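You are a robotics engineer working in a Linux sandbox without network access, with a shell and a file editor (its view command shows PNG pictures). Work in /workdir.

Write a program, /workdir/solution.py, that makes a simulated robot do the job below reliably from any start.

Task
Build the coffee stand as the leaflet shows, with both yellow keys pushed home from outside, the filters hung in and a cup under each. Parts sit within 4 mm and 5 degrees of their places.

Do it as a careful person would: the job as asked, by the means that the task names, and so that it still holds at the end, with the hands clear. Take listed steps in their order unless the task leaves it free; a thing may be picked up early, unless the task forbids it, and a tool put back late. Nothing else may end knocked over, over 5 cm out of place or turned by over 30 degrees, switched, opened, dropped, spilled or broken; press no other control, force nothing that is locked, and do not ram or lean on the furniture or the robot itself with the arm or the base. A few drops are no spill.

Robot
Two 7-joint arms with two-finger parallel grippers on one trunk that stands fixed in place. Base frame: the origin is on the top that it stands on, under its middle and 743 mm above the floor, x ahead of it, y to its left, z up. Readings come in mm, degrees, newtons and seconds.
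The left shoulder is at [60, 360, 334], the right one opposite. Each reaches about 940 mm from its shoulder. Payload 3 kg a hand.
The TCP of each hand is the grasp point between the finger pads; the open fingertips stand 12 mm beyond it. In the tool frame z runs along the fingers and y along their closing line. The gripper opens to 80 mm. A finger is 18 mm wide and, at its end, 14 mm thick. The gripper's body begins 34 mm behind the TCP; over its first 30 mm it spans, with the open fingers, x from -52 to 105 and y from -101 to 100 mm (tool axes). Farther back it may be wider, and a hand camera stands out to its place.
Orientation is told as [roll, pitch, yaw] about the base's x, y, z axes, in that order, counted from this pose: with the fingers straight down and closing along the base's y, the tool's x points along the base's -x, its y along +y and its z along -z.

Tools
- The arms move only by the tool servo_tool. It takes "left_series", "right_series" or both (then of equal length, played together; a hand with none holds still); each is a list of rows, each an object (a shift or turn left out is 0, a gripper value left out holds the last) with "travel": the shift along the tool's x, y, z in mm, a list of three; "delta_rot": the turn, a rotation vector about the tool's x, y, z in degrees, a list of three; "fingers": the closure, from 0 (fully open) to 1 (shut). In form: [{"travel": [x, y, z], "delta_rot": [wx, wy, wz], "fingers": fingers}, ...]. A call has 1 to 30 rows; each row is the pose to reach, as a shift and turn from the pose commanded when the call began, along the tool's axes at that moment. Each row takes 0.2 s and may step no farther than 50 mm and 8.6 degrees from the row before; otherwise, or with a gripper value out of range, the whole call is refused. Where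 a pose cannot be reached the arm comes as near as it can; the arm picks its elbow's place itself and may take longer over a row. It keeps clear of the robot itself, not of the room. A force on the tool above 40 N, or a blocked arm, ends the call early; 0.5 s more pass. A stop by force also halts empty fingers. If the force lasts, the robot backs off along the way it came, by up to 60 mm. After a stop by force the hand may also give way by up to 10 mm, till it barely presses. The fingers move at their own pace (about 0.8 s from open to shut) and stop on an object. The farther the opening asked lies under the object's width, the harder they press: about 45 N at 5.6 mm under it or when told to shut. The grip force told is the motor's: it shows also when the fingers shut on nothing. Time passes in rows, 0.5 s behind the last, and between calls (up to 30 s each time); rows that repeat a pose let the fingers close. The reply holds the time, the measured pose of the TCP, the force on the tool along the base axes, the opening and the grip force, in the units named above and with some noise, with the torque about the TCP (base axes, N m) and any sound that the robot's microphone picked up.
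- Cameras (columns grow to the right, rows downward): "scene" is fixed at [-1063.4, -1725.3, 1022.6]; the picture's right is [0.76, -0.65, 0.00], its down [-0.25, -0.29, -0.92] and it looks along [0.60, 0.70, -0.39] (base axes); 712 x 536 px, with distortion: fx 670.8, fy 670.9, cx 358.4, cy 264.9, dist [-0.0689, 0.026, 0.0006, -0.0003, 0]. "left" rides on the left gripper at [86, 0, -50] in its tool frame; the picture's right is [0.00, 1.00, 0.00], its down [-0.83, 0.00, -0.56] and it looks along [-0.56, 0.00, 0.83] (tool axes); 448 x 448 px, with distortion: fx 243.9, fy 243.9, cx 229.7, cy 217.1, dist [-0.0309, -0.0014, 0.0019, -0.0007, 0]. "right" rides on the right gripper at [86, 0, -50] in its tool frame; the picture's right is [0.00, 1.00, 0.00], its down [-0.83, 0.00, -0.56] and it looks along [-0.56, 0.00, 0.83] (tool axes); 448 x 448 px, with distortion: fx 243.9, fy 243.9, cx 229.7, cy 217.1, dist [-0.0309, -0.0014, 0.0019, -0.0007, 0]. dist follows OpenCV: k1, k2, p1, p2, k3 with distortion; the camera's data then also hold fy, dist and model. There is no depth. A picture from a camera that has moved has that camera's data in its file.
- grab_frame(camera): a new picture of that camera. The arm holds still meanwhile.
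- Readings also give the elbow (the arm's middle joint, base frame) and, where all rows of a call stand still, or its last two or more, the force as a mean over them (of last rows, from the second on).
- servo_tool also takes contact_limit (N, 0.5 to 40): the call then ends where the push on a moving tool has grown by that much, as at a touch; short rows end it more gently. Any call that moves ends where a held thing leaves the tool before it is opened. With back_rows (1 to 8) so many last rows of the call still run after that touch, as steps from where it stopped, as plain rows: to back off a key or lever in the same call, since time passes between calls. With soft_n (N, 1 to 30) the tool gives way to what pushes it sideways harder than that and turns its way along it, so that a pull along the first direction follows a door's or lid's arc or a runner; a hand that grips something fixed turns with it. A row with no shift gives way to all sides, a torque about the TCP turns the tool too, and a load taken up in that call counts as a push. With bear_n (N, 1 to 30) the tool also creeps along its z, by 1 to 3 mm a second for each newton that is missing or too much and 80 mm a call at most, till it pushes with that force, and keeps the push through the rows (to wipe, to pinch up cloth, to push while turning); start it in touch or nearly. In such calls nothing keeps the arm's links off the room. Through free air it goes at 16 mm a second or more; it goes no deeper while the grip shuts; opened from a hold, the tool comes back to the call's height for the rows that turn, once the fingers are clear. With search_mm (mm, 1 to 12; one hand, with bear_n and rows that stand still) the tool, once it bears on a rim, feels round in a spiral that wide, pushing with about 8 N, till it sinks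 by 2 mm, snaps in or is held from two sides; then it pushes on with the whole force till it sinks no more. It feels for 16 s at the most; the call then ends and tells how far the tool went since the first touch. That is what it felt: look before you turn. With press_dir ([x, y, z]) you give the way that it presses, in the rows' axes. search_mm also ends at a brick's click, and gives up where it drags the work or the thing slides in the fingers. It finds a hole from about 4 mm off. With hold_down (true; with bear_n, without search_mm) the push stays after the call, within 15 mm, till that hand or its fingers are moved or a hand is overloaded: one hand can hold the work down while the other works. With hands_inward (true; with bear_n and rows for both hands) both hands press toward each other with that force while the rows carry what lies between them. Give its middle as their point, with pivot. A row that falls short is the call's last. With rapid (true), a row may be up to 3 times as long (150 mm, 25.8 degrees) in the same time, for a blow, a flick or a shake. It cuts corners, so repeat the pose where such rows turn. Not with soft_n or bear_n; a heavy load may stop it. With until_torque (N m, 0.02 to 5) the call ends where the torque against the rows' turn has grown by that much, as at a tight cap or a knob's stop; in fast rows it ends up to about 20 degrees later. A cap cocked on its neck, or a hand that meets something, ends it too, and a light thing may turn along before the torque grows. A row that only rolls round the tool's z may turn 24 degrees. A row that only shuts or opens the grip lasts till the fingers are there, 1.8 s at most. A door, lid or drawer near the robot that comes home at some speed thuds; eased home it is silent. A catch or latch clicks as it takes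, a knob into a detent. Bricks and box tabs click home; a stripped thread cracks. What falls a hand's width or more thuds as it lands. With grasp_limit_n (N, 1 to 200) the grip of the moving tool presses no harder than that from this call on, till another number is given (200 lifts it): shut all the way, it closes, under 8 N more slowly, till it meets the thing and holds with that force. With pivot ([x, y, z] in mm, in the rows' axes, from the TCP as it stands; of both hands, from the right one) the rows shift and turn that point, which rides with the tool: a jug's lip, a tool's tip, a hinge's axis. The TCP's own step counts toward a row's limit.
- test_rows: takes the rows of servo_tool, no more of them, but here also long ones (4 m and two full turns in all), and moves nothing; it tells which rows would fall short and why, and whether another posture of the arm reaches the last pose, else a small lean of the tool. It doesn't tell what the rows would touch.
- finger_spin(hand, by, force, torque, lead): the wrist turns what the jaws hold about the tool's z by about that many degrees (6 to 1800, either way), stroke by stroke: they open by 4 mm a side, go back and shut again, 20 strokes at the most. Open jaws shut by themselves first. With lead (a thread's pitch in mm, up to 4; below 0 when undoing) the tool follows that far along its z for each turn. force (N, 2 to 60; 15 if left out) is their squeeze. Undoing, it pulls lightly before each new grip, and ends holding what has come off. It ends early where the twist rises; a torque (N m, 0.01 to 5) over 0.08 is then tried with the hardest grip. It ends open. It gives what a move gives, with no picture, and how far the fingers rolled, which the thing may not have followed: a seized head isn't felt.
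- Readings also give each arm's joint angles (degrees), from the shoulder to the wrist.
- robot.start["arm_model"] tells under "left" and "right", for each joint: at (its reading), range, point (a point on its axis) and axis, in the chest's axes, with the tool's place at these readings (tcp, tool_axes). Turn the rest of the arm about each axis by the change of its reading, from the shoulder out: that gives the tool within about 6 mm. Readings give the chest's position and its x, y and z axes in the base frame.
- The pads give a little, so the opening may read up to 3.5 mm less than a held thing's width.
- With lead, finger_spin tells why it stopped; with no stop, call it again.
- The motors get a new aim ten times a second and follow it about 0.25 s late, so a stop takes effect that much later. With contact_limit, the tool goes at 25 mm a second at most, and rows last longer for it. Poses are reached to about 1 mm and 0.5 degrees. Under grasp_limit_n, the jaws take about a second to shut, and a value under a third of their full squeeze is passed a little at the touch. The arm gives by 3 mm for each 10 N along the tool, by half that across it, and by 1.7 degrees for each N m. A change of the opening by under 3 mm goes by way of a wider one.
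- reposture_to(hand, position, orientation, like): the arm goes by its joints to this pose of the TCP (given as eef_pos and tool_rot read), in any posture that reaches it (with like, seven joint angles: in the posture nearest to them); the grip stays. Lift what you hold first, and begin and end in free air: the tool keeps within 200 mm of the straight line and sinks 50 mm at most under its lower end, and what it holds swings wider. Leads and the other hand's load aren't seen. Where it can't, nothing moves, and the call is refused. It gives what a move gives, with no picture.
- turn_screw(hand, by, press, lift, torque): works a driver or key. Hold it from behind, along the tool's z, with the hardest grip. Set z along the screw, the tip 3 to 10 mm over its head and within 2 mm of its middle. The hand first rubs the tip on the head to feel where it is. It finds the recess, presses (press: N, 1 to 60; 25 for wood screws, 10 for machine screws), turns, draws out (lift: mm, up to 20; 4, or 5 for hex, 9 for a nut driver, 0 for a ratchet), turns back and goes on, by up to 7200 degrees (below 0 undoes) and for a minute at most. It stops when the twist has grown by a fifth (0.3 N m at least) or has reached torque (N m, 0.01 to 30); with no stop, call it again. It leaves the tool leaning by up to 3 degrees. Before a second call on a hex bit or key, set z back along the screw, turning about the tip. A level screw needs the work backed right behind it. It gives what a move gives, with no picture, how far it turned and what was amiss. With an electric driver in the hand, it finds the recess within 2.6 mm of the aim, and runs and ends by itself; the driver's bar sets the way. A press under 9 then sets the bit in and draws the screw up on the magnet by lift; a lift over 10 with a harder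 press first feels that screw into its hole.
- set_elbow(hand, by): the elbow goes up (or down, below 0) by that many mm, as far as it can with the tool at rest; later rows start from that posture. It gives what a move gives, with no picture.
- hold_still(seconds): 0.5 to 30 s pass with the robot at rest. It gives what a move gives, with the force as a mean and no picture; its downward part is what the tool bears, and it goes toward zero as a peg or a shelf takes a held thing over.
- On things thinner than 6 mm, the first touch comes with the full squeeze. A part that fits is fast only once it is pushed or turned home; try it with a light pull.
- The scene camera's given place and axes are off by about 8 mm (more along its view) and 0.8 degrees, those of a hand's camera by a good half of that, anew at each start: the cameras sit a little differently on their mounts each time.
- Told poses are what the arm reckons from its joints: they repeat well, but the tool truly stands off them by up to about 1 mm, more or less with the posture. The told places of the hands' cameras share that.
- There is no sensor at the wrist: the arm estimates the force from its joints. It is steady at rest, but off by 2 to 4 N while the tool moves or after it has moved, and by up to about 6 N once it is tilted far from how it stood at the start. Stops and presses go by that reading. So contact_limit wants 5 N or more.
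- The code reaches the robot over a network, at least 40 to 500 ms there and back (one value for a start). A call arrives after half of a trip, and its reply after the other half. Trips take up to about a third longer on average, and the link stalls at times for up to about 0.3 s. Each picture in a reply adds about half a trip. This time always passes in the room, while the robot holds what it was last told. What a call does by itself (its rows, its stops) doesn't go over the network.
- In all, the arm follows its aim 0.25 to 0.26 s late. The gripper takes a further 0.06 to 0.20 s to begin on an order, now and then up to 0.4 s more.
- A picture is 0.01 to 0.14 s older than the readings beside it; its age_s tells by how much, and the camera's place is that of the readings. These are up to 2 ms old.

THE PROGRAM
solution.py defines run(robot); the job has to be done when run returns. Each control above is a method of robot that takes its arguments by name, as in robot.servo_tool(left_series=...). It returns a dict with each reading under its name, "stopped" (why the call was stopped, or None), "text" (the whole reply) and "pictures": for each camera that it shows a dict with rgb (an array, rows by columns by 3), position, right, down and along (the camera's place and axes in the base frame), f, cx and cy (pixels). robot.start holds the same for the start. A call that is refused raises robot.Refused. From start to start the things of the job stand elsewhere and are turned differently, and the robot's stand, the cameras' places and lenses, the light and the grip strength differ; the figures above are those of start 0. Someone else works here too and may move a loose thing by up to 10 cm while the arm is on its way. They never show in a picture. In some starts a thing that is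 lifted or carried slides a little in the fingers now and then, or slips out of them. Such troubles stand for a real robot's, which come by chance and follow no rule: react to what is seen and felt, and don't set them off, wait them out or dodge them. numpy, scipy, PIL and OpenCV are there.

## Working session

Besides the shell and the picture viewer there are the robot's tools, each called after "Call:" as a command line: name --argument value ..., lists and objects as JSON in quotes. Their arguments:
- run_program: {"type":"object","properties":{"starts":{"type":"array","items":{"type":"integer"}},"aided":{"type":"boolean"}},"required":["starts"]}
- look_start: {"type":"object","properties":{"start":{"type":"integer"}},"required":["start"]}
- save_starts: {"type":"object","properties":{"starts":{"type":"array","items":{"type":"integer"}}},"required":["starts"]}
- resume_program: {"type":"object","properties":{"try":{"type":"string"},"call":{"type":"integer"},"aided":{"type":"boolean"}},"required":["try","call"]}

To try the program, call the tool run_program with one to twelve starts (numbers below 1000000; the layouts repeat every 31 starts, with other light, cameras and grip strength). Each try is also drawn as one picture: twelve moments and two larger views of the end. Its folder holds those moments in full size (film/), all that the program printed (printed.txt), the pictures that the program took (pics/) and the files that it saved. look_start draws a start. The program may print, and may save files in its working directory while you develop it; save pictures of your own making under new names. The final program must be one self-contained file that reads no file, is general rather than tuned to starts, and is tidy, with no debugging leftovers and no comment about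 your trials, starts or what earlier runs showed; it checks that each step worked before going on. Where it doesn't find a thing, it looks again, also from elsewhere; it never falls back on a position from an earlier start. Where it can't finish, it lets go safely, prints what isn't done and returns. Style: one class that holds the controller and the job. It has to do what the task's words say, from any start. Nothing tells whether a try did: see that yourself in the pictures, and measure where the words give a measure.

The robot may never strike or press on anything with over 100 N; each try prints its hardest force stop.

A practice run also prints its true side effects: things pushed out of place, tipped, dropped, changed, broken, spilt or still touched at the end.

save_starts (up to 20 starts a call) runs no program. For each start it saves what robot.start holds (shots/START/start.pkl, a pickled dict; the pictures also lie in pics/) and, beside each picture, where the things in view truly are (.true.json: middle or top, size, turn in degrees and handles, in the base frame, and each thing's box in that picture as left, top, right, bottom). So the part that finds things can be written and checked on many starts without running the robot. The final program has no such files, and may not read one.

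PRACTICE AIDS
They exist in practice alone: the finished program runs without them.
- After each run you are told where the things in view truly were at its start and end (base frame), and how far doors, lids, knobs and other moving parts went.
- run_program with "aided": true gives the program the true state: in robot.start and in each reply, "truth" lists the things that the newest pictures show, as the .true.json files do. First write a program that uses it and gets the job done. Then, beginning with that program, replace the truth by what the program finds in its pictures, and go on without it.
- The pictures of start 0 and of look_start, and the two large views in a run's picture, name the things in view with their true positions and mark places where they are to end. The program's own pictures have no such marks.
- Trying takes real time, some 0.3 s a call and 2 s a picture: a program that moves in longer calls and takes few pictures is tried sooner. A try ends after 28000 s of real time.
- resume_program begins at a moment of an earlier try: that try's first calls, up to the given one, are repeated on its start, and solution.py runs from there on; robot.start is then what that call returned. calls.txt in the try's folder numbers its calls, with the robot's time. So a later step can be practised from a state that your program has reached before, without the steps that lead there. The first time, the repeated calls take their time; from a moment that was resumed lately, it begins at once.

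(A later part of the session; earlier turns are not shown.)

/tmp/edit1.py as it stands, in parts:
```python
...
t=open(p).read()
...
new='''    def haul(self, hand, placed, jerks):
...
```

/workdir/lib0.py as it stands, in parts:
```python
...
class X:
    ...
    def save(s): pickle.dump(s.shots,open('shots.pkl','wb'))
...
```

Call:
run_program --starts '[163,136,137,138,139,140,141,142,143,144,145,146]'

```text
start 163: the program ran to its end; ended at 1476 s after 741 calls; force stops 2, the hardest at 40 N; side effects: none; picture: runs/029_start163/film.png
truly, at the start (base frame, mm): coffee stand base middle [203.0, -111.0, 15.0], turned -178.0 degrees; filter board middle [354.0, 213.0, 7.0], turned 3.0 degrees; painted upright middle [267.0, 357.0, 7.0], turned -11.0 degrees; tenon key middle [402.0, 2.0, 11.0], turned 173.0 degrees; enamel cup middle [417.0, 98.0, 29.0], turned -87.0 degrees; cloth filter middle [120.0, -515.0, 17.0], turned 134.0 degrees; painted upright middle [317.0, -263.0, 7.0], turned -27.0 degrees; tenon key middle [460.0, -456.0, 11.0], turned 91.0 degrees; enamel cup middle [455.0, -137.0, 29.0], turned 177.0 degrees; cloth filter middle [447.0, -223.0, 27.0], turned -51.0 degrees; leaflet middle [631.0, -118.0, 133.0], turned -92.0 degrees; filter drying rack middle [275.0, -415.0, 50.0], turned -90.0 degrees
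truly, at the end (base frame, mm): coffee stand base middle [276.0, 125.0, 15.0], turned -156.0 degrees; filter board middle [276.0, 124.0, 207.0], turned 24.0 degrees; painted upright middle [390.0, 176.0, 124.0], turned -156.0 degrees; tenon key middle [390.0, 176.0, 225.0], turned 24.0 degrees; cloth filter middle [310.0, 172.0, 179.0], turned 115.0 degrees; enamel cup middle [318.0, 156.0, 56.0], turned 114.0 degrees; cloth filter middle [213.0, 133.0, 179.0], turned 115.0 degrees
The coffee stand is built.

start 136: the program ran to its end; ended at 1038 s after 590 calls; force stops 0; side effects: none; picture: runs/029_start136/film.png
truly, at the start (base frame, mm): coffee stand base middle [264.0, -95.0, 15.0], turned -86.0 degrees; filter board middle [364.0, 143.0, 7.0], turned 1.0 degrees; painted upright middle [356.0, 298.0, 7.0], turned 9.0 degrees; tenon key middle [455.0, 20.0, 11.0], turned 166.0 degrees; enamel cup middle [450.0, -62.0, 29.0], turned -138.0 degrees; cloth filter middle [180.0, -544.0, 17.0], turned 152.0 degrees; painted upright middle [322.0, -309.0, 7.0], turned 52.0 degrees; tenon key middle [502.0, -155.0, 11.0], turned -161.0 degrees; enamel cup middle [411.0, -171.0, 29.0], turned 69.0 degrees; cloth filter middle [277.0, -359.0, 27.0], turned 0.0 degrees; filter drying rack middle [347.0, -482.0, 50.0], turned -102.0 degrees; leaflet middle [644.0, -89.0, 133.0], turned -89.0 degrees
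truly, at the end (base frame, mm): coffee stand base middle [349.0, -96.0, 15.0], turned -88.0 degrees; filter board middle [349.0, -96.0, 207.0], turned 92.0 degrees; painted upright middle [344.0, 29.0, 124.0], turned 92.0 degrees; tenon key middle [353.0, -221.0, 225.0], turned -88.0 degrees; enamel cup middle [336.0, -44.0, 56.0], turned -177.0 degrees; cloth filter middle [320.0, -148.0, 179.0], turned -178.0 degrees; painted upright middle [354.0, -220.0, 124.0], turned 92.0 degrees; tenon key middle [345.0, 29.0, 225.0], turned 92.0 degrees; enamel cup middle [340.0, -147.0, 56.0], turned -178.0 degrees; cloth filter middle [317.0, -44.0, 179.0], turned -178.0 degrees
The coffee stand is built.

start 137: the program ran to its end; ended at 969 s after 604 calls; force stops 0; side effects: none; picture: runs/029_start137/film.png
truly, at the start (base frame, mm): coffee stand base middle [189.0, -95.0, 15.0], turned 103.0 degrees; filter board middle [353.0, 162.0, 7.0], turned 3.0 degrees; painted upright middle [259.0, 291.0, 7.0], turned 0.0 degrees; tenon key middle [482.0, -150.0, 11.0], turned 7.0 degrees; enamel cup middle [410.0, -25.0, 29.0], turned 27.0 degrees; cloth filter middle [247.0, -365.0, 65.0], turned -121.0 degrees; painted upright middle [354.0, -330.0, 7.0], turned 43.0 degrees; tenon key middle [504.0, -280.0, 11.0], turned -69.0 degrees; enamel cup middle [383.0, -165.0, 29.0], turned 8.0 degrees; cloth filter middle [465.0, -560.0, 17.0], turned 14.0 degrees; leaflet middle [639.0, -100.0, 133.0], turned -90.0 degrees; filter drying rack middle [324.0, -436.0, 50.0], turned -103.0 degrees
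truly, at the end (base frame, mm): coffee stand base middle [308.0, -95.0, 15.0], turned 104.0 degrees; filter board middle [308.0, -95.0, 207.0], turned -76.0 degrees; painted upright middle [278.0, 26.0, 124.0], turned 104.0 degrees; tenon key middle [338.0, -216.0, 225.0], turned -76.0 degrees; cloth filter middle [290.0, -153.0, 179.0], turned -166.0 degrees; painted upright middle [338.0, -216.0, 124.0], turned -76.0 degrees; tenon key middle [278.0, 26.0, 225.0], turned 104.0 degrees; enamel cup middle [286.0, -48.0, 56.0], turned -166.0 degrees; cloth filter middle [265.0, -53.0, 179.0], turned -166.0 degrees
The coffee stand is built.

start 138: the program ran to its end; ended at 1216 s after 681 calls; force stops 0; side effects: none; picture: runs/029_start138/film.png
truly, at the start (base frame, mm): coffee stand base middle [300.0, -260.0, 15.0], turned -72.0 degrees; filter board middle [194.0, -15.0, 7.0], turned 50.0 degrees; painted upright middle [164.0, 112.0, 7.0], turned 42.0 degrees; tenon key middle [436.0, -9.0, 11.0], turned -42.0 degrees; enamel cup middle [391.0, -83.0, 29.0], turned 32.0 degrees; cloth filter middle [445.0, -475.0, 21.0], turned 44.0 degrees; painted upright middle [509.0, -386.0, 7.0], turned 23.0 degrees; tenon key middle [600.0, -205.0, 11.0], turned -155.0 degrees; enamel cup middle [482.0, -146.0, 29.0], turned -73.0 degrees; cloth filter middle [751.0, -313.0, 17.0], turned -77.0 degrees; filter drying rack middle [586.0, -464.0, 50.0], turned -43.0 degrees; leaflet middle [579.0, 34.0, 133.0], turned -45.0 degrees
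truly, at the end (base frame, mm): coffee stand base middle [310.0, -188.0, 15.0], turned -72.0 degrees; filter board middle [310.0, -188.0, 207.0], turned 108.0 degrees; painted upright middle [349.0, -307.0, 124.0], turned 108.0 degrees; tenon key middle [271.0, -70.0, 225.0], turned 108.0 degrees; enamel cup middle [283.0, -143.0, 56.0], turned -161.0 degrees; cloth filter middle [297.0, -247.0, 179.0], turned -161.0 degrees; painted upright middle [271.0, -70.0, 124.0], turned -72.0 degrees; tenon key middle [349.0, -307.0, 225.0], turned -72.0 degrees; enamel cup middle [315.0, -240.0, 56.0], turned -163.0 degrees; cloth filter middle [264.0, -148.0, 179.0], turned -160.0 degrees
The coffee stand is built.

start 139: the program ran to its end; ended at 1084 s after 661 calls; force stops 6, the hardest at 40 N; side effects: none; picture: runs/029_start139/film.png
truly, at the start (base frame, mm): coffee stand base middle [236.0, -175.0, 15.0], turned -90.0 degrees; filter board middle [355.0, 45.0, 7.0], turned 0.0 degrees; painted upright middle [237.0, 208.0, 7.0], turned 34.0 degrees; tenon key middle [377.0, -31.0, 11.0], turned 7.0 degrees; enamel cup middle [434.0, -123.0, 29.0], turned -160.0 degrees; cloth filter middle [262.0, -452.0, 64.0], turned -100.0 degrees; painted upright middle [328.0, -444.0, 7.0], turned -10.0 degrees; tenon key middle [468.0, -566.0, 11.0], turned 90.0 degrees; enamel cup middle [447.0, -287.0, 29.0], turned 121.0 degrees; cloth filter middle [294.0, -637.0, 17.0], turned 14.0 degrees; filter drying rack middle [188.0, -540.0, 50.0], turned -84.0 degrees; leaflet middle [624.0, -309.0, 133.0], turned -92.0 degrees
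truly, at the end (base frame, mm): coffee stand base middle [340.0, -54.0, 15.0], turned -90.0 degrees; filter board middle [340.0, -54.0, 207.0], turned 90.0 degrees; painted upright middle [341.0, -179.0, 124.0], turned 91.0 degrees; tenon key middle [341.0, -180.0, 225.0], turned -89.0 degrees; enamel cup middle [329.0, -106.0, 56.0], turned 179.0 degrees; cloth filter middle [307.0, -3.0, 179.0], turned -180.0 degrees; painted upright middle [339.0, 71.0, 124.0], turned 90.0 degrees; tenon key middle [339.0, 71.0, 225.0], turned 90.0 degrees; enamel cup middle [327.0, -3.0, 56.0], turned -180.0 degrees; cloth filter middle [308.0, -107.0, 179.0], turned -179.0 degrees
The coffee stand is built.

start 140: the program ran to its end; ended at 1061 s after 624 calls; force stops 0; side effects: none; picture: runs/029_start140/film.png
truly, at the start (base frame, mm): coffee stand base middle [269.0, -76.0, 15.0], turned -91.0 degrees; filter board middle [337.0, 150.0, 7.0], turned -1.0 degrees; painted upright middle [358.0, 273.0, 7.0], turned -11.0 degrees; tenon key middle [448.0, -230.0, 11.0], turned 0.0 degrees; enamel cup middle [444.0, -11.0, 29.0], turned 2.0 degrees; cloth filter middle [338.0, -291.0, 31.0], turned -149.0 degrees; painted upright middle [327.0, -298.0, 7.0], turned -24.0 degrees; tenon key middle [482.0, -343.0, 11.0], turned 95.0 degrees; enamel cup middle [436.0, -89.0, 29.0], turned 180.0 degrees; cloth filter middle [157.0, -494.0, 44.0], turned 91.0 degrees; leaflet middle [609.0, -144.0, 133.0], turned -89.0 degrees
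truly, at the end (base frame, mm): coffee stand base middle [317.0, -5.0, 15.0], turned -90.0 degrees; filter board middle [317.0, -5.0, 207.0], turned 90.0 degrees; painted upright middle [316.0, 120.0, 124.0], turned 90.0 degrees; tenon key middle [316.0, 120.0, 225.0], turned 90.0 degrees; enamel cup middle [305.0, -57.0, 56.0], turned 180.0 degrees; cloth filter middle [285.0, 47.0, 179.0], turned -180.0 degrees; painted upright middle [317.0, -130.0, 124.0], turned -90.0 degrees; tenon key middle [317.0, -130.0, 225.0], turned -90.0 degrees; enamel cup middle [307.0, 47.0, 56.0], turned -178.0 degrees; cloth filter middle [285.0, -58.0, 179.0], turned -180.0 degrees
The coffee stand is built.

start 141: the program ran to its end; ended at 860 s after 531 calls; force stops 0; side effects: none; picture: runs/029_start141/film.png
truly, at the start (base frame, mm): coffee stand base middle [238.0, -44.0, 15.0], turned -95.0 degrees; filter board middle [360.0, 209.0, 7.0], turned 0.0 degrees; painted upright middle [303.0, 323.0, 7.0], turned 5.0 degrees; tenon key middle [421.0, 106.0, 11.0], turned 57.0 degrees; enamel cup middle [446.0, 6.0, 29.0], turned 3.0 degrees; painted upright middle [359.0, -255.0, 7.0], turned 4.0 degrees; tenon key middle [492.0, -75.0, 11.0], turned -43.0 degrees; enamel cup middle [379.0, -79.0, 29.0], turned -89.0 degrees; cloth filter middle [337.0, -405.0, 65.0], turned -79.0 degrees; leaflet middle [639.0, 9.0, 133.0], turned -88.0 degrees
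truly, at the end (base frame, mm): coffee stand base middle [320.0, -9.0, 15.0], turned -90.0 degrees; filter board middle [320.0, -9.0, 207.0], turned 90.0 degrees; painted upright middle [320.0, 116.0, 124.0], turned 90.0 degrees; tenon key middle [320.0, 116.0, 225.0], turned 90.0 degrees; enamel cup middle [310.0, 44.0, 56.0], turned -179.0 degrees; cloth filter middle [290.0, -61.0, 179.0], turned 180.0 degrees; painted upright middle [320.0, -134.0, 124.0], turned -90.0 degrees; tenon key middle [320.0, -134.0, 225.0], turned -90.0 degrees; enamel cup middle [309.0, -60.0, 56.0], turned 179.0 degrees; cloth filter middle [290.0, 44.0, 179.0], turned 178.0 degrees
The coffee stand is built.

start 142: the program ran to its end; ended at 1710 s after 824 calls; force stops 0; side effects: none; picture: runs/029_start142/film.png
truly, at the start (base frame, mm): coffee stand base middle [170.0, -42.0, 15.0], turned -101.0 degrees; filter board middle [345.0, 200.0, 7.0], turned 3.0 degrees; painted upright middle [241.0, 355.0, 7.0], turned -8.0 degrees; tenon key middle [472.0, -119.0, 11.0], turned 158.0 degrees; enamel cup middle [411.0, 23.0, 29.0], turned -62.0 degrees; cloth filter middle [280.0, -307.0, 64.0], turned -90.0 degrees; painted upright middle [330.0, -263.0, 7.0], turned 34.0 degrees; tenon key middle [277.0, -497.0, 11.0], turned 140.0 degrees; enamel cup middle [337.0, -176.0, 29.0], turned 179.0 degrees; cloth filter middle [483.0, -339.0, 20.0], turned 61.0 degrees; filter drying rack middle [320.0, -373.0, 50.0], turned -93.0 degrees; leaflet middle [639.0, -50.0, 133.0], turned -90.0 degrees
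truly, at the end (base frame, mm): coffee stand base middle [334.0, -34.0, 15.0], turned -90.0 degrees; filter board middle [333.0, -34.0, 207.0], turned 90.0 degrees; painted upright middle [334.0, 91.0, 124.0], turned 90.0 degrees; tenon key middle [333.0, -159.0, 225.0], turned -90.0 degrees; enamel cup middle [323.0, 19.0, 56.0], turned -180.0 degrees; cloth filter middle [302.0, -84.0, 179.0], turned -179.0 degrees; painted upright middle [333.0, -159.0, 124.0], turned -90.0 degrees; tenon key middle [334.0, 91.0, 225.0], turned 90.0 degrees; enamel cup middle [322.0, -86.0, 56.0], turned -179.0 degrees; cloth filter middle [302.0, 20.0, 179.0], turned 180.0 degrees
The coffee stand is built.

start 143: the program ran to its end; ended at 1071 s after 639 calls; force stops 0; side effects: none; picture: runs/029_start143/film.png
truly, at the start (base frame, mm): coffee stand base middle [249.0, -88.0, 15.0], turned -79.0 degrees; filter board middle [347.0, 161.0, 7.0], turned 3.0 degrees; painted upright middle [245.0, 293.0, 7.0], turned 0.0 degrees; tenon key middle [385.0, 14.0, 11.0], turned 75.0 degrees; enamel cup middle [473.0, -55.0, 29.0], turned -83.0 degrees; cloth filter middle [392.0, -558.0, 17.0], turned 14.0 degrees; painted upright middle [304.0, -352.0, 7.0], turned 54.0 degrees; tenon key middle [488.0, 42.0, 11.0], turned 132.0 degrees; enamel cup middle [436.0, -203.0, 29.0], turned -33.0 degrees; cloth filter middle [417.0, -380.0, 17.0], turned -137.0 degrees; leaflet middle [639.0, -100.0, 133.0], turned -90.0 degrees; filter drying rack middle [302.0, -462.0, 50.0], turned -89.0 degrees
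truly, at the end (base frame, mm): coffee stand base middle [309.0, -65.0, 15.0], turned -80.0 degrees; filter board middle [309.0, -65.0, 207.0], turned 100.0 degrees; painted upright middle [287.0, 58.0, 124.0], turned 100.0 degrees; tenon key middle [331.0, -189.0, 225.0], turned -80.0 degrees; enamel cup middle [289.0, -17.0, 56.0], turned -168.0 degrees; cloth filter middle [268.0, -18.0, 179.0], turned -170.0 degrees; painted upright middle [331.0, -188.0, 124.0], turned 100.0 degrees; tenon key middle [287.0, 58.0, 225.0], turned 100.0 degrees; enamel cup middle [307.0, -117.0, 56.0], turned -171.0 degrees; cloth filter middle [287.0, -121.0, 179.0], turned -170.0 degrees
The coffee stand is built.

start 144: the program ran to its end; ended at 1434 s after 838 calls; force stops 0; side effects: none; picture: runs/029_start144/film.png
truly, at the start (base frame, mm): coffee stand base middle [266.0, -183.0, 15.0], turned -90.0 degrees; filter board middle [372.0, 57.0, 7.0], turned 1.0 degrees; painted upright middle [221.0, 168.0, 7.0], turned -6.0 degrees; tenon key middle [514.0, -49.0, 11.0], turned -77.0 degrees; enamel cup middle [417.0, -126.0, 29.0], turned 10.0 degrees; cloth filter middle [361.0, -581.0, 17.0], turned -24.0 degrees; painted upright middle [321.0, -396.0, 7.0], turned 1.0 degrees; tenon key middle [161.0, -431.0, 11.0], turned 7.0 degrees; enamel cup middle [442.0, -230.0, 29.0], turned -73.0 degrees; cloth filter middle [425.0, -359.0, 17.0], turned 170.0 degrees; filter drying rack middle [319.0, -506.0, 50.0], turned -89.0 degrees; leaflet middle [640.0, -180.0, 133.0], turned -90.0 degrees
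truly, at the end (base frame, mm): coffee stand base middle [338.0, -39.0, 15.0], turned -90.0 degrees; filter board middle [338.0, -39.0, 207.0], turned -90.0 degrees; painted upright middle [338.0, 86.0, 124.0], turned 90.0 degrees; tenon key middle [338.0, -164.0, 225.0], turned -90.0 degrees; enamel cup middle [327.0, 12.0, 56.0], turned 179.0 degrees; cloth filter middle [306.0, -90.0, 179.0], turned 179.0 degrees; painted upright middle [338.0, -164.0, 124.0], turned -90.0 degrees; tenon key middle [338.0, 86.0, 225.0], turned 90.0 degrees; enamel cup middle [328.0, -92.0, 56.0], turned -178.0 degrees; cloth filter middle [306.0, 12.0, 179.0], turned -180.0 degrees
The coffee stand is built.

start 145: the program ran to its end; ended at 1341 s after 671 calls; force stops 0; side effects: none; picture: runs/029_start145/film.png
truly, at the start (base frame, mm): coffee stand base middle [274.0, -193.0, 15.0], turned -96.0 degrees; filter board middle [325.0, 61.0, 7.0], turned -2.0 degrees; painted upright middle [294.0, 204.0, 7.0], turned -2.0 degrees; tenon key middle [422.0, -156.0, 11.0], turned -30.0 degrees; enamel cup middle [450.0, -78.0, 29.0], turned 94.0 degrees; cloth filter middle [86.0, -635.0, 17.0], turned 151.0 degrees; painted upright middle [258.0, -406.0, 7.0], turned 1.0 degrees; tenon key middle [426.0, -406.0, 11.0], turned 82.0 degrees; enamel cup middle [454.0, -303.0, 29.0], turned 161.0 degrees; cloth filter middle [337.0, -687.0, 17.0], turned 52.0 degrees; leaflet middle [637.0, -178.0, 133.0], turned -93.0 degrees; filter drying rack middle [253.0, -578.0, 50.0], turned -101.0 degrees
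truly, at the end (base frame, mm): coffee stand base middle [321.0, -13.0, 15.0], turned -90.0 degrees; filter board middle [322.0, -13.0, 207.0], turned -90.0 degrees; painted upright middle [321.0, 112.0, 124.0], turned 90.0 degrees; tenon key middle [321.0, 112.0, 225.0], turned 90.0 degrees; enamel cup middle [310.0, -64.0, 56.0], turned 178.0 degrees; cloth filter middle [291.0, -64.0, 179.0], turned -177.0 degrees; painted upright middle [322.0, -138.0, 124.0], turned -90.0 degrees; tenon key middle [322.0, -139.0, 225.0], turned -90.0 degrees; enamel cup middle [308.0, 40.0, 56.0], turned -178.0 degrees; cloth filter middle [289.0, 39.0, 179.0], turned -180.0 degrees
The coffee stand is built.

start 146: the program ran to its end; ended at 1262 s after 679 calls; force stops 0; side effects: none; picture: runs/029_start146/film.png
truly, at the start (base frame, mm): coffee stand base middle [225.0, -187.0, 15.0], turned -85.0 degrees; filter board middle [367.0, 60.0, 7.0], turned 1.0 degrees; painted upright middle [316.0, 205.0, 7.0], turned -27.0 degrees; tenon key middle [507.0, -117.0, 11.0], turned 112.0 degrees; enamel cup middle [430.0, -140.0, 29.0], turned -73.0 degrees; cloth filter middle [164.0, -643.0, 54.0], turned 132.0 degrees; painted upright middle [258.0, -419.0, 7.0], turned -16.0 degrees; tenon key middle [474.0, -239.0, 11.0], turned 66.0 degrees; enamel cup middle [384.0, -287.0, 29.0], turned 57.0 degrees; cloth filter middle [398.0, -399.0, 27.0], turned -34.0 degrees; leaflet middle [644.0, -237.0, 133.0], turned -91.0 degrees; filter drying rack middle [205.0, -557.0, 50.0], turned -96.0 degrees
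truly, at the end (base frame, mm): coffee stand base middle [321.0, -20.0, 15.0], turned -88.0 degrees; filter board middle [321.0, -20.0, 207.0], turned -88.0 degrees; painted upright middle [316.0, 105.0, 124.0], turned 92.0 degrees; tenon key middle [316.0, 105.0, 225.0], turned 92.0 degrees; enamel cup middle [307.0, 30.0, 56.0], turned -178.0 degrees; cloth filter middle [290.0, 30.0, 179.0], turned -178.0 degrees; painted upright middle [326.0, -145.0, 124.0], turned -88.0 degrees; tenon key middle [326.0, -145.0, 225.0], turned -88.0 degrees; enamel cup middle [311.0, -72.0, 56.0], turned -177.0 degrees; cloth filter middle [293.0, -74.0, 179.0], turned -178.0 degrees
The coffee stand is built.
```

```bash
cd /workdir; md5sum solution.py /tmp/final_029.py runs/029_start163/solution.py; ls runs/029_start163/film runs/029_start163/pics | tail -30; cat > /tmp/chk.py <<'EOF'
import numpy as np
# base(x,y,yaw), board, uprights, keys, cups, filters
D={
163:((276,125,-156),[(276,124,207,24)],[(390,176,124,-156)],[(390,176,225,24)],[(318,156,56,114)],[(310,172,179,115),(213,133,179,115)]),
136:((349,-96,-88),[(349,-96,207,92)],[(344,29,124,92),(354,-220,124,92)],[(353,-221,225,-88),(345,29,225,92)],[(336,-44,56,-177),(340,-147,56,-178)],[(320,-148,179,-178),(317,-44,179,-178)]),
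137:((308,-95,104),[(308,-95,207,-76)],[(278,26,124,104),(338,-216,124,-76)],[(338,-216,225,-76),(278,26,225,104)],[(286,-48,56,-166)],[(290,-153,179,-166),(265,-53,179,-166)]),
138:((310,-188,-72),[(310,-188,207,108)],[(349,-307,124,108),(271,-70,124,-72)],[(271,-70,225,108),(349,-307,225,-72)],[(283,-143,56,-161),(315,-240,56,-163)],[(297,-247,179,-161),(264,-148,179,-160)]),
139:((340,-54,-90),[(340,-54,207,90)],[(341,-179,124,91),(339,71,124,90)],[(341,-180,225,-89),(339,71,225,90)],[(329,-106,56,179),(327,-3,56,-180)],[(307,-3,179,-180),(308,-107,179,-179)]),
140:((317,-5,-90),[(317,-5,207,90)],[(316,120,124,90),(317,-130,124,-90)],[(316,120,225,90),(317,-130,225,-90)],[(305,-57,56,180),(307,47,56,-178)],[(285,47,179,-180),(285,-58,179,-180)]),
141:((320,-9,-90),[(320,-9,207,90)],[(320,116,124,90),(320,-134,124,-90)],[(320,116,225,90),(320,-134,225,-90)],[(310,44,56,-179),(309,-60,56,179)],[(290,-61,179,180),(290,44,179,178)]),
142:((334,-34,-90),[(333,-34,207,90)],[(334,91,124,90),(333,-159,124,-90)],[(333,-159,225,-90),(334,91,225,90)],[(323,19,56,-180),(322,-86,56,-179)],[(302,-84,179,-179),(302,20,179,180)]),
143:((309,-65,-80),[(309,-65,207,100)],[(287,58,124,100),(331,-188,124,100)],[(331,-189,225,-80),(287,58,225,100)],[(289,-17,56,-168),(307,-117,56,-171)],[(268,-18,179,-170),(287,-121,179,-170)]),
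144:((338,-39,-90),[(338,-39,207,-90)],[(338,86,124,90),(338,-164,124,-90)],[(338,-164,225,-90),(338,86,225,90)],[(327,12,56,179),(328,-92,56,-178)],[(306,-90,179,179),(306,12,179,-180)]),
145:((321,-13,-90),[(322,-13,207,-90)],[(321,112,124,90),(322,-138,124,-90)],[(321,112,225,90),(322,-139,225,-90)],[(310,-64,56,178),(308,40,56,-178)],[(291,-64,179,-177),(289,39,179,-180)]),
146:((321,-20,-88),[(321,-20,207,-88)],[(316,105,124,92),(326,-145,124,-88)],[(316,105,225,92),(326,-145,225,-88)],[(307,30,56,-178),(311,-72,56,-177)],[(290,30,179,-178),(293,-74,179,-178)]),
}
# nominal: along, toward the handle side, z, turn against the base
N=[(0,0,207,0),(125,0,124,0),(125,0,225,0),(52,11,56,90),(52,31.5,179,90)]
for s,(b,*groups) in D.items():
    a=np.radians(b[2]); u=np.array([np.cos(a),np.sin(a)]); v=np.array([-u[1],u[0]])
    d=[];t=[]
    for g,n in zip(groups,N):
        for p in g:
            r=np.array(p[:2])-b[:2]
            d.append(np.linalg.norm([abs(r@u)-n[0],abs(r@v)-n[1],p[2]-n[2]])); t.append(abs((p[3]-b[2]-n[3]+90)%180-90))
    print(s,len(d),'of 9 listed; worst %.1f mm, %d deg'%(max(d),max(t)))
EOF
python3 /tmp/chk.py
```

```text
a9c2f98f4f35cabc9557752ac4cccea2  solution.py
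a9c2f98f4f35cabc9557752ac4cccea2  /tmp/final_029.py
a9c2f98f4f35cabc9557752ac4cccea2  runs/029_start163/solution.py
748_right.json
748_right.png
750_right.json
750_right.png
756_left.json
756_left.png
758_left.json
758_left.png
761_left.json
761_left.png
763_left.json
763_left.png
765_left.json
765_left.png
772_right.json
772_right.png
774_right.json
774_right.png
781_left.json
781_left.png
783_left.json
783_left.png
786_left.json
786_left.png
788_left.json
788_left.png
790_left.json
790_left.png
797_right.json
797_right.png
163 6 of 9 listed; worst 3.0 mm, 1 deg
136 9 of 9 listed; worst 1.7 mm, 1 deg
137 8 of 9 listed; worst 1.5 mm, 0 deg
138 9 of 9 listed; worst 1.2 mm, 2 deg
139 9 of 9 listed; worst 2.2 mm, 1 deg
140 9 of 9 listed; worst 1.1 mm, 2 deg
141 9 of 9 listed; worst 1.8 mm, 2 deg
142 9 of 9 listed; worst 2.1 mm, 1 deg
143 9 of 9 listed; worst 1.6 mm, 2 deg
144 9 of 9 listed; worst 1.4 mm, 2 deg
145 9 of 9 listed; worst 2.2 mm, 3 deg
146 9 of 9 listed; worst 2.5 mm, 1 deg
```

View /workdir/runs/029_start163/film.png

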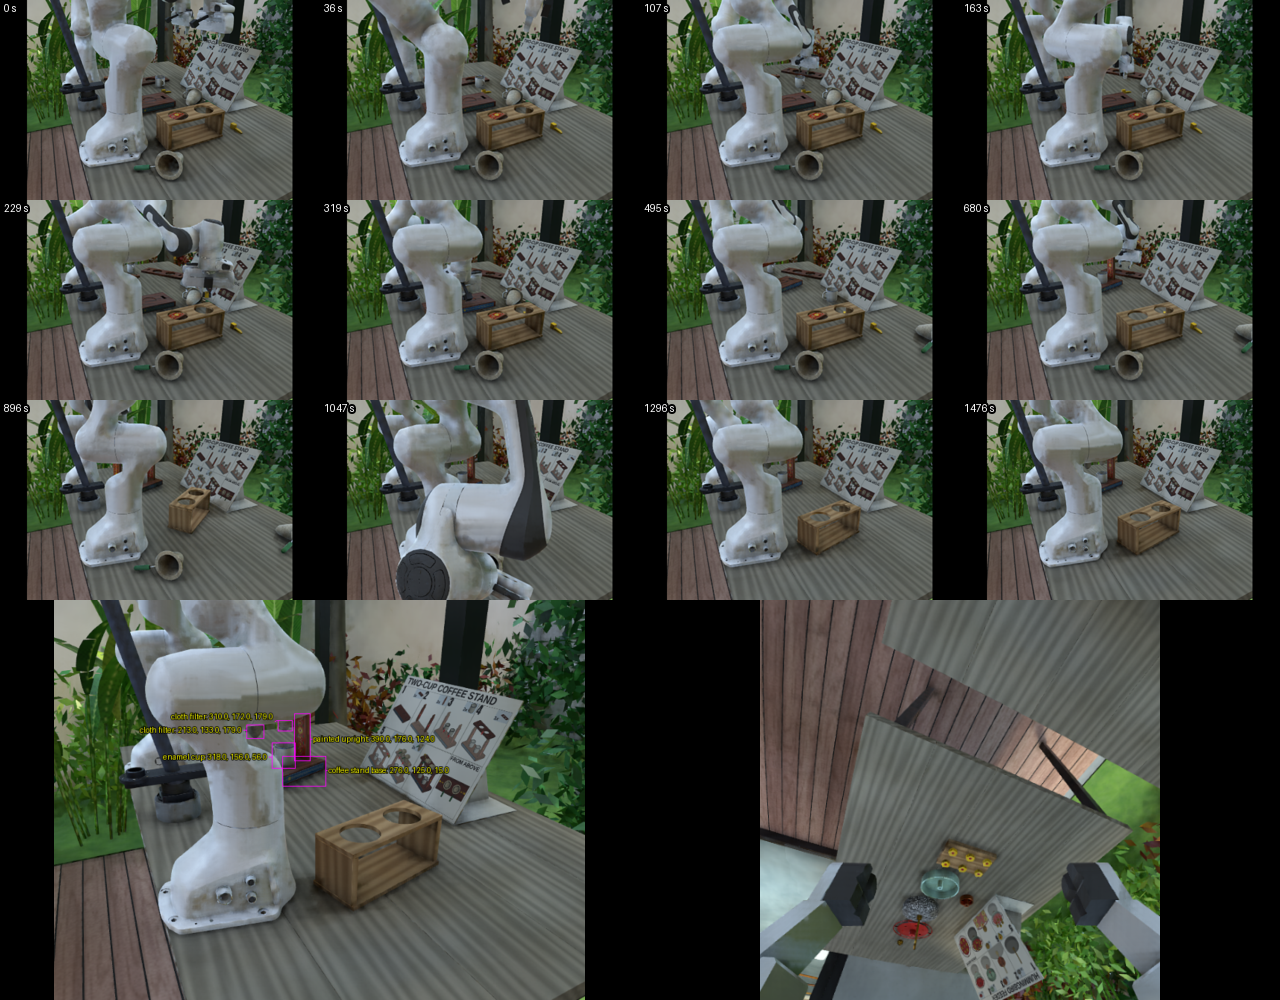

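View /workdir/runs/029_start137/film.png

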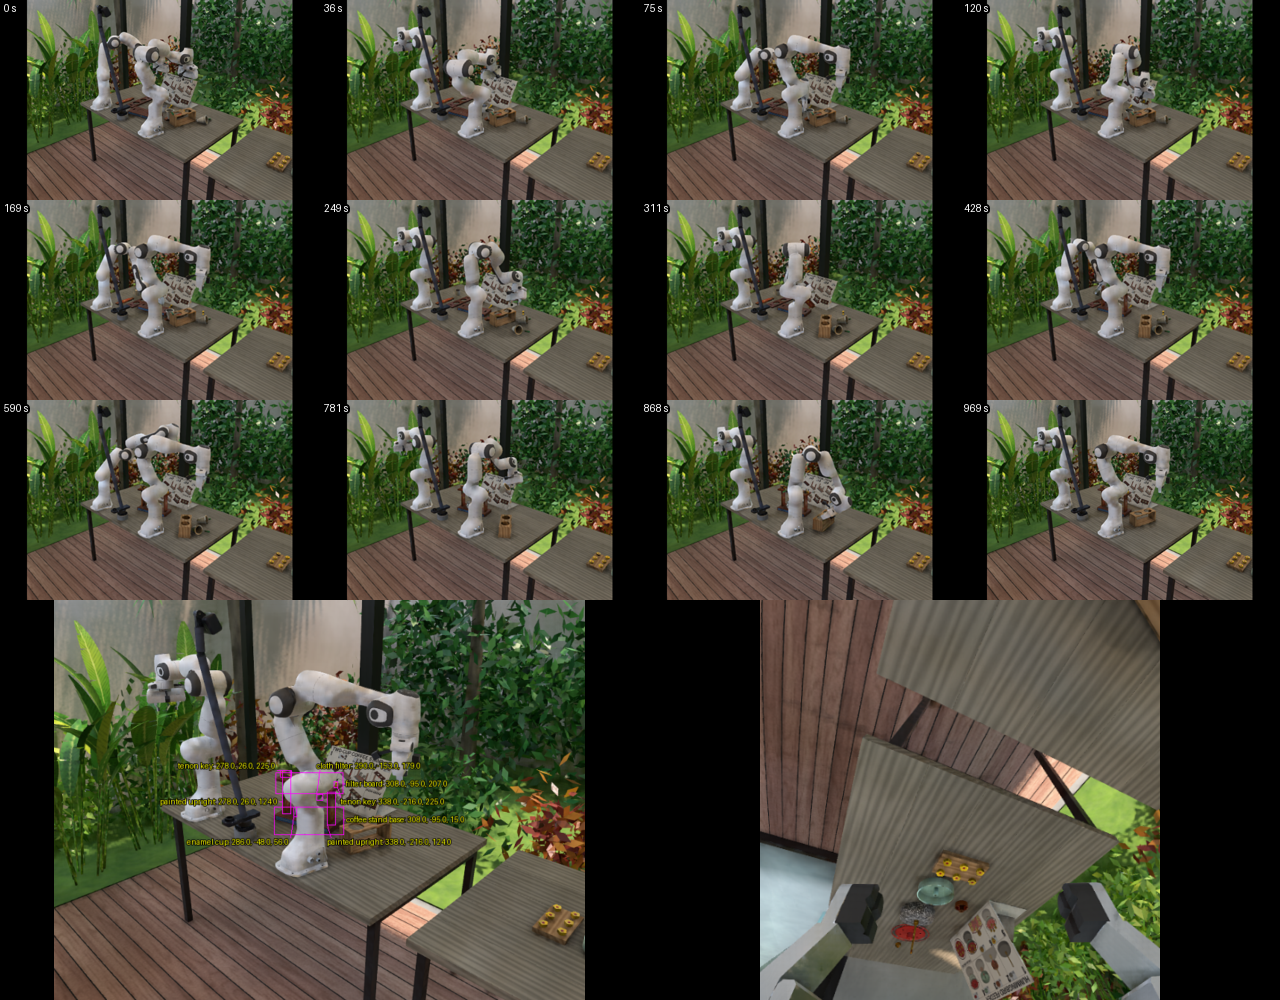

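```bash
cd /workdir; python3 - <<'EOF'
import glob
from PIL import Image, ImageDraw
W=Image.new('RGB',(4*448,2*448))
for r,s in enumerate((163,137)):
    fs=sorted(glob.glob(f'runs/029_start{s}/pics/*_left.png')+glob.glob(f'runs/029_start{s}/pics/*_right.png'),key=lambda f:int(f.split('/')[-1].split('_')[0]))
    print(s,[f.split('/')[-1] for f in fs[-14:]])
    print(open(f'runs/029_start{s}/calls.txt').read().splitlines()[-1])
    gs=[l for l in open(f'runs/029_start{s}/calls.txt') if 'grab' in l]; print(len(fs),len(gs),gs[-5:])
    for c,f in enumerate(fs[-4:]):
        im=Image.open(f).convert('RGB').rotate(180); ImageDraw.Draw(im).text((4,4),f'{s} '+f.split('/')[-1],fill='yellow'); W.paste(im,(448*c,448*r))
W.save('v/end029.png')
EOF
for d in runs/029_*; do echo $d $(grep -c hold_still $d/calls.txt) $(tr '\n' ' ' < $d/printed.txt); done; grep -n "hold_still" solution.py
```

```text
163 ['750_right.png', '756_left.png', '758_left.png', '761_left.png', '763_left.png', '765_left.png', '772_right.png', '774_right.png', '781_left.png', '783_left.png', '786_left.png', '788_left.png', '790_left.png', '797_right.png']
741 1476.2 s reposture_to
135 133 ['724 1439.9 s grab_frame\n', '727 1444.3 s grab_frame\n', '729 1450.0 s grab_frame\n', '731 1452.6 s grab_frame\n', '738 1468.2 s grab_frame\n']
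137 ['566_left.png', '577_left.png', '580_left.png', '586_left.png', '592_right.png', '608_right.png', '610_right.png', '613_right.png', '618_right.png', '633_left.png', '642_left.png', '644_left.png', '651_right.png', '653_right.png']
604 969.5 s reposture_to
97 95 ['581 927.4 s grab_frame\n', '590 943.3 s grab_frame\n', '592 945.5 s grab_frame\n', '599 957.2 s grab_frame\n', '601 959.1 s grab_frame\n']
runs/029_start136 0 The coffee stand is built.
runs/029_start137 0 The coffee stand is built.
runs/029_start138 0 The coffee stand is built.
runs/029_start139 1 The coffee stand is built.
runs/029_start140 0 The coffee stand is built.
runs/029_start141 0 The coffee stand is built.
runs/029_start142 3 The coffee stand is built.
runs/029_start143 0 The coffee stand is built.
runs/029_start144 4 The coffee stand is built.
runs/029_start145 2 The coffee stand is built.
runs/029_start146 0 The coffee stand is built.
runs/029_start163 3 The coffee stand is built.
1823:            self.state = self.robot.hold_still(seconds=1)
```

View /workdir/v/end029.png

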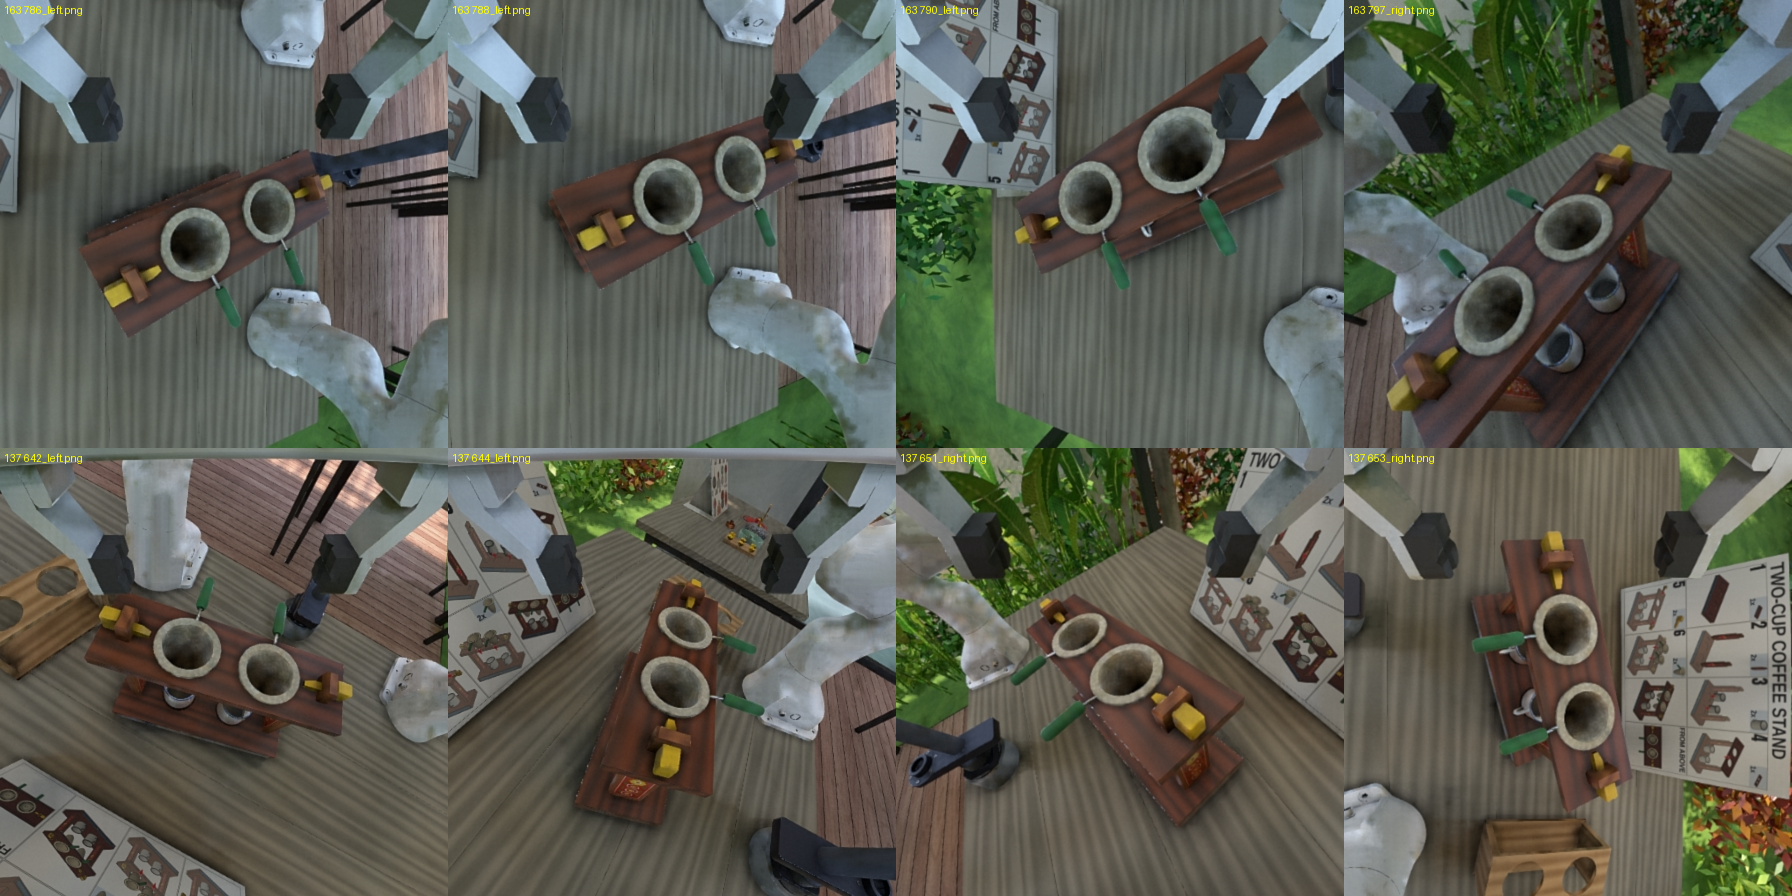

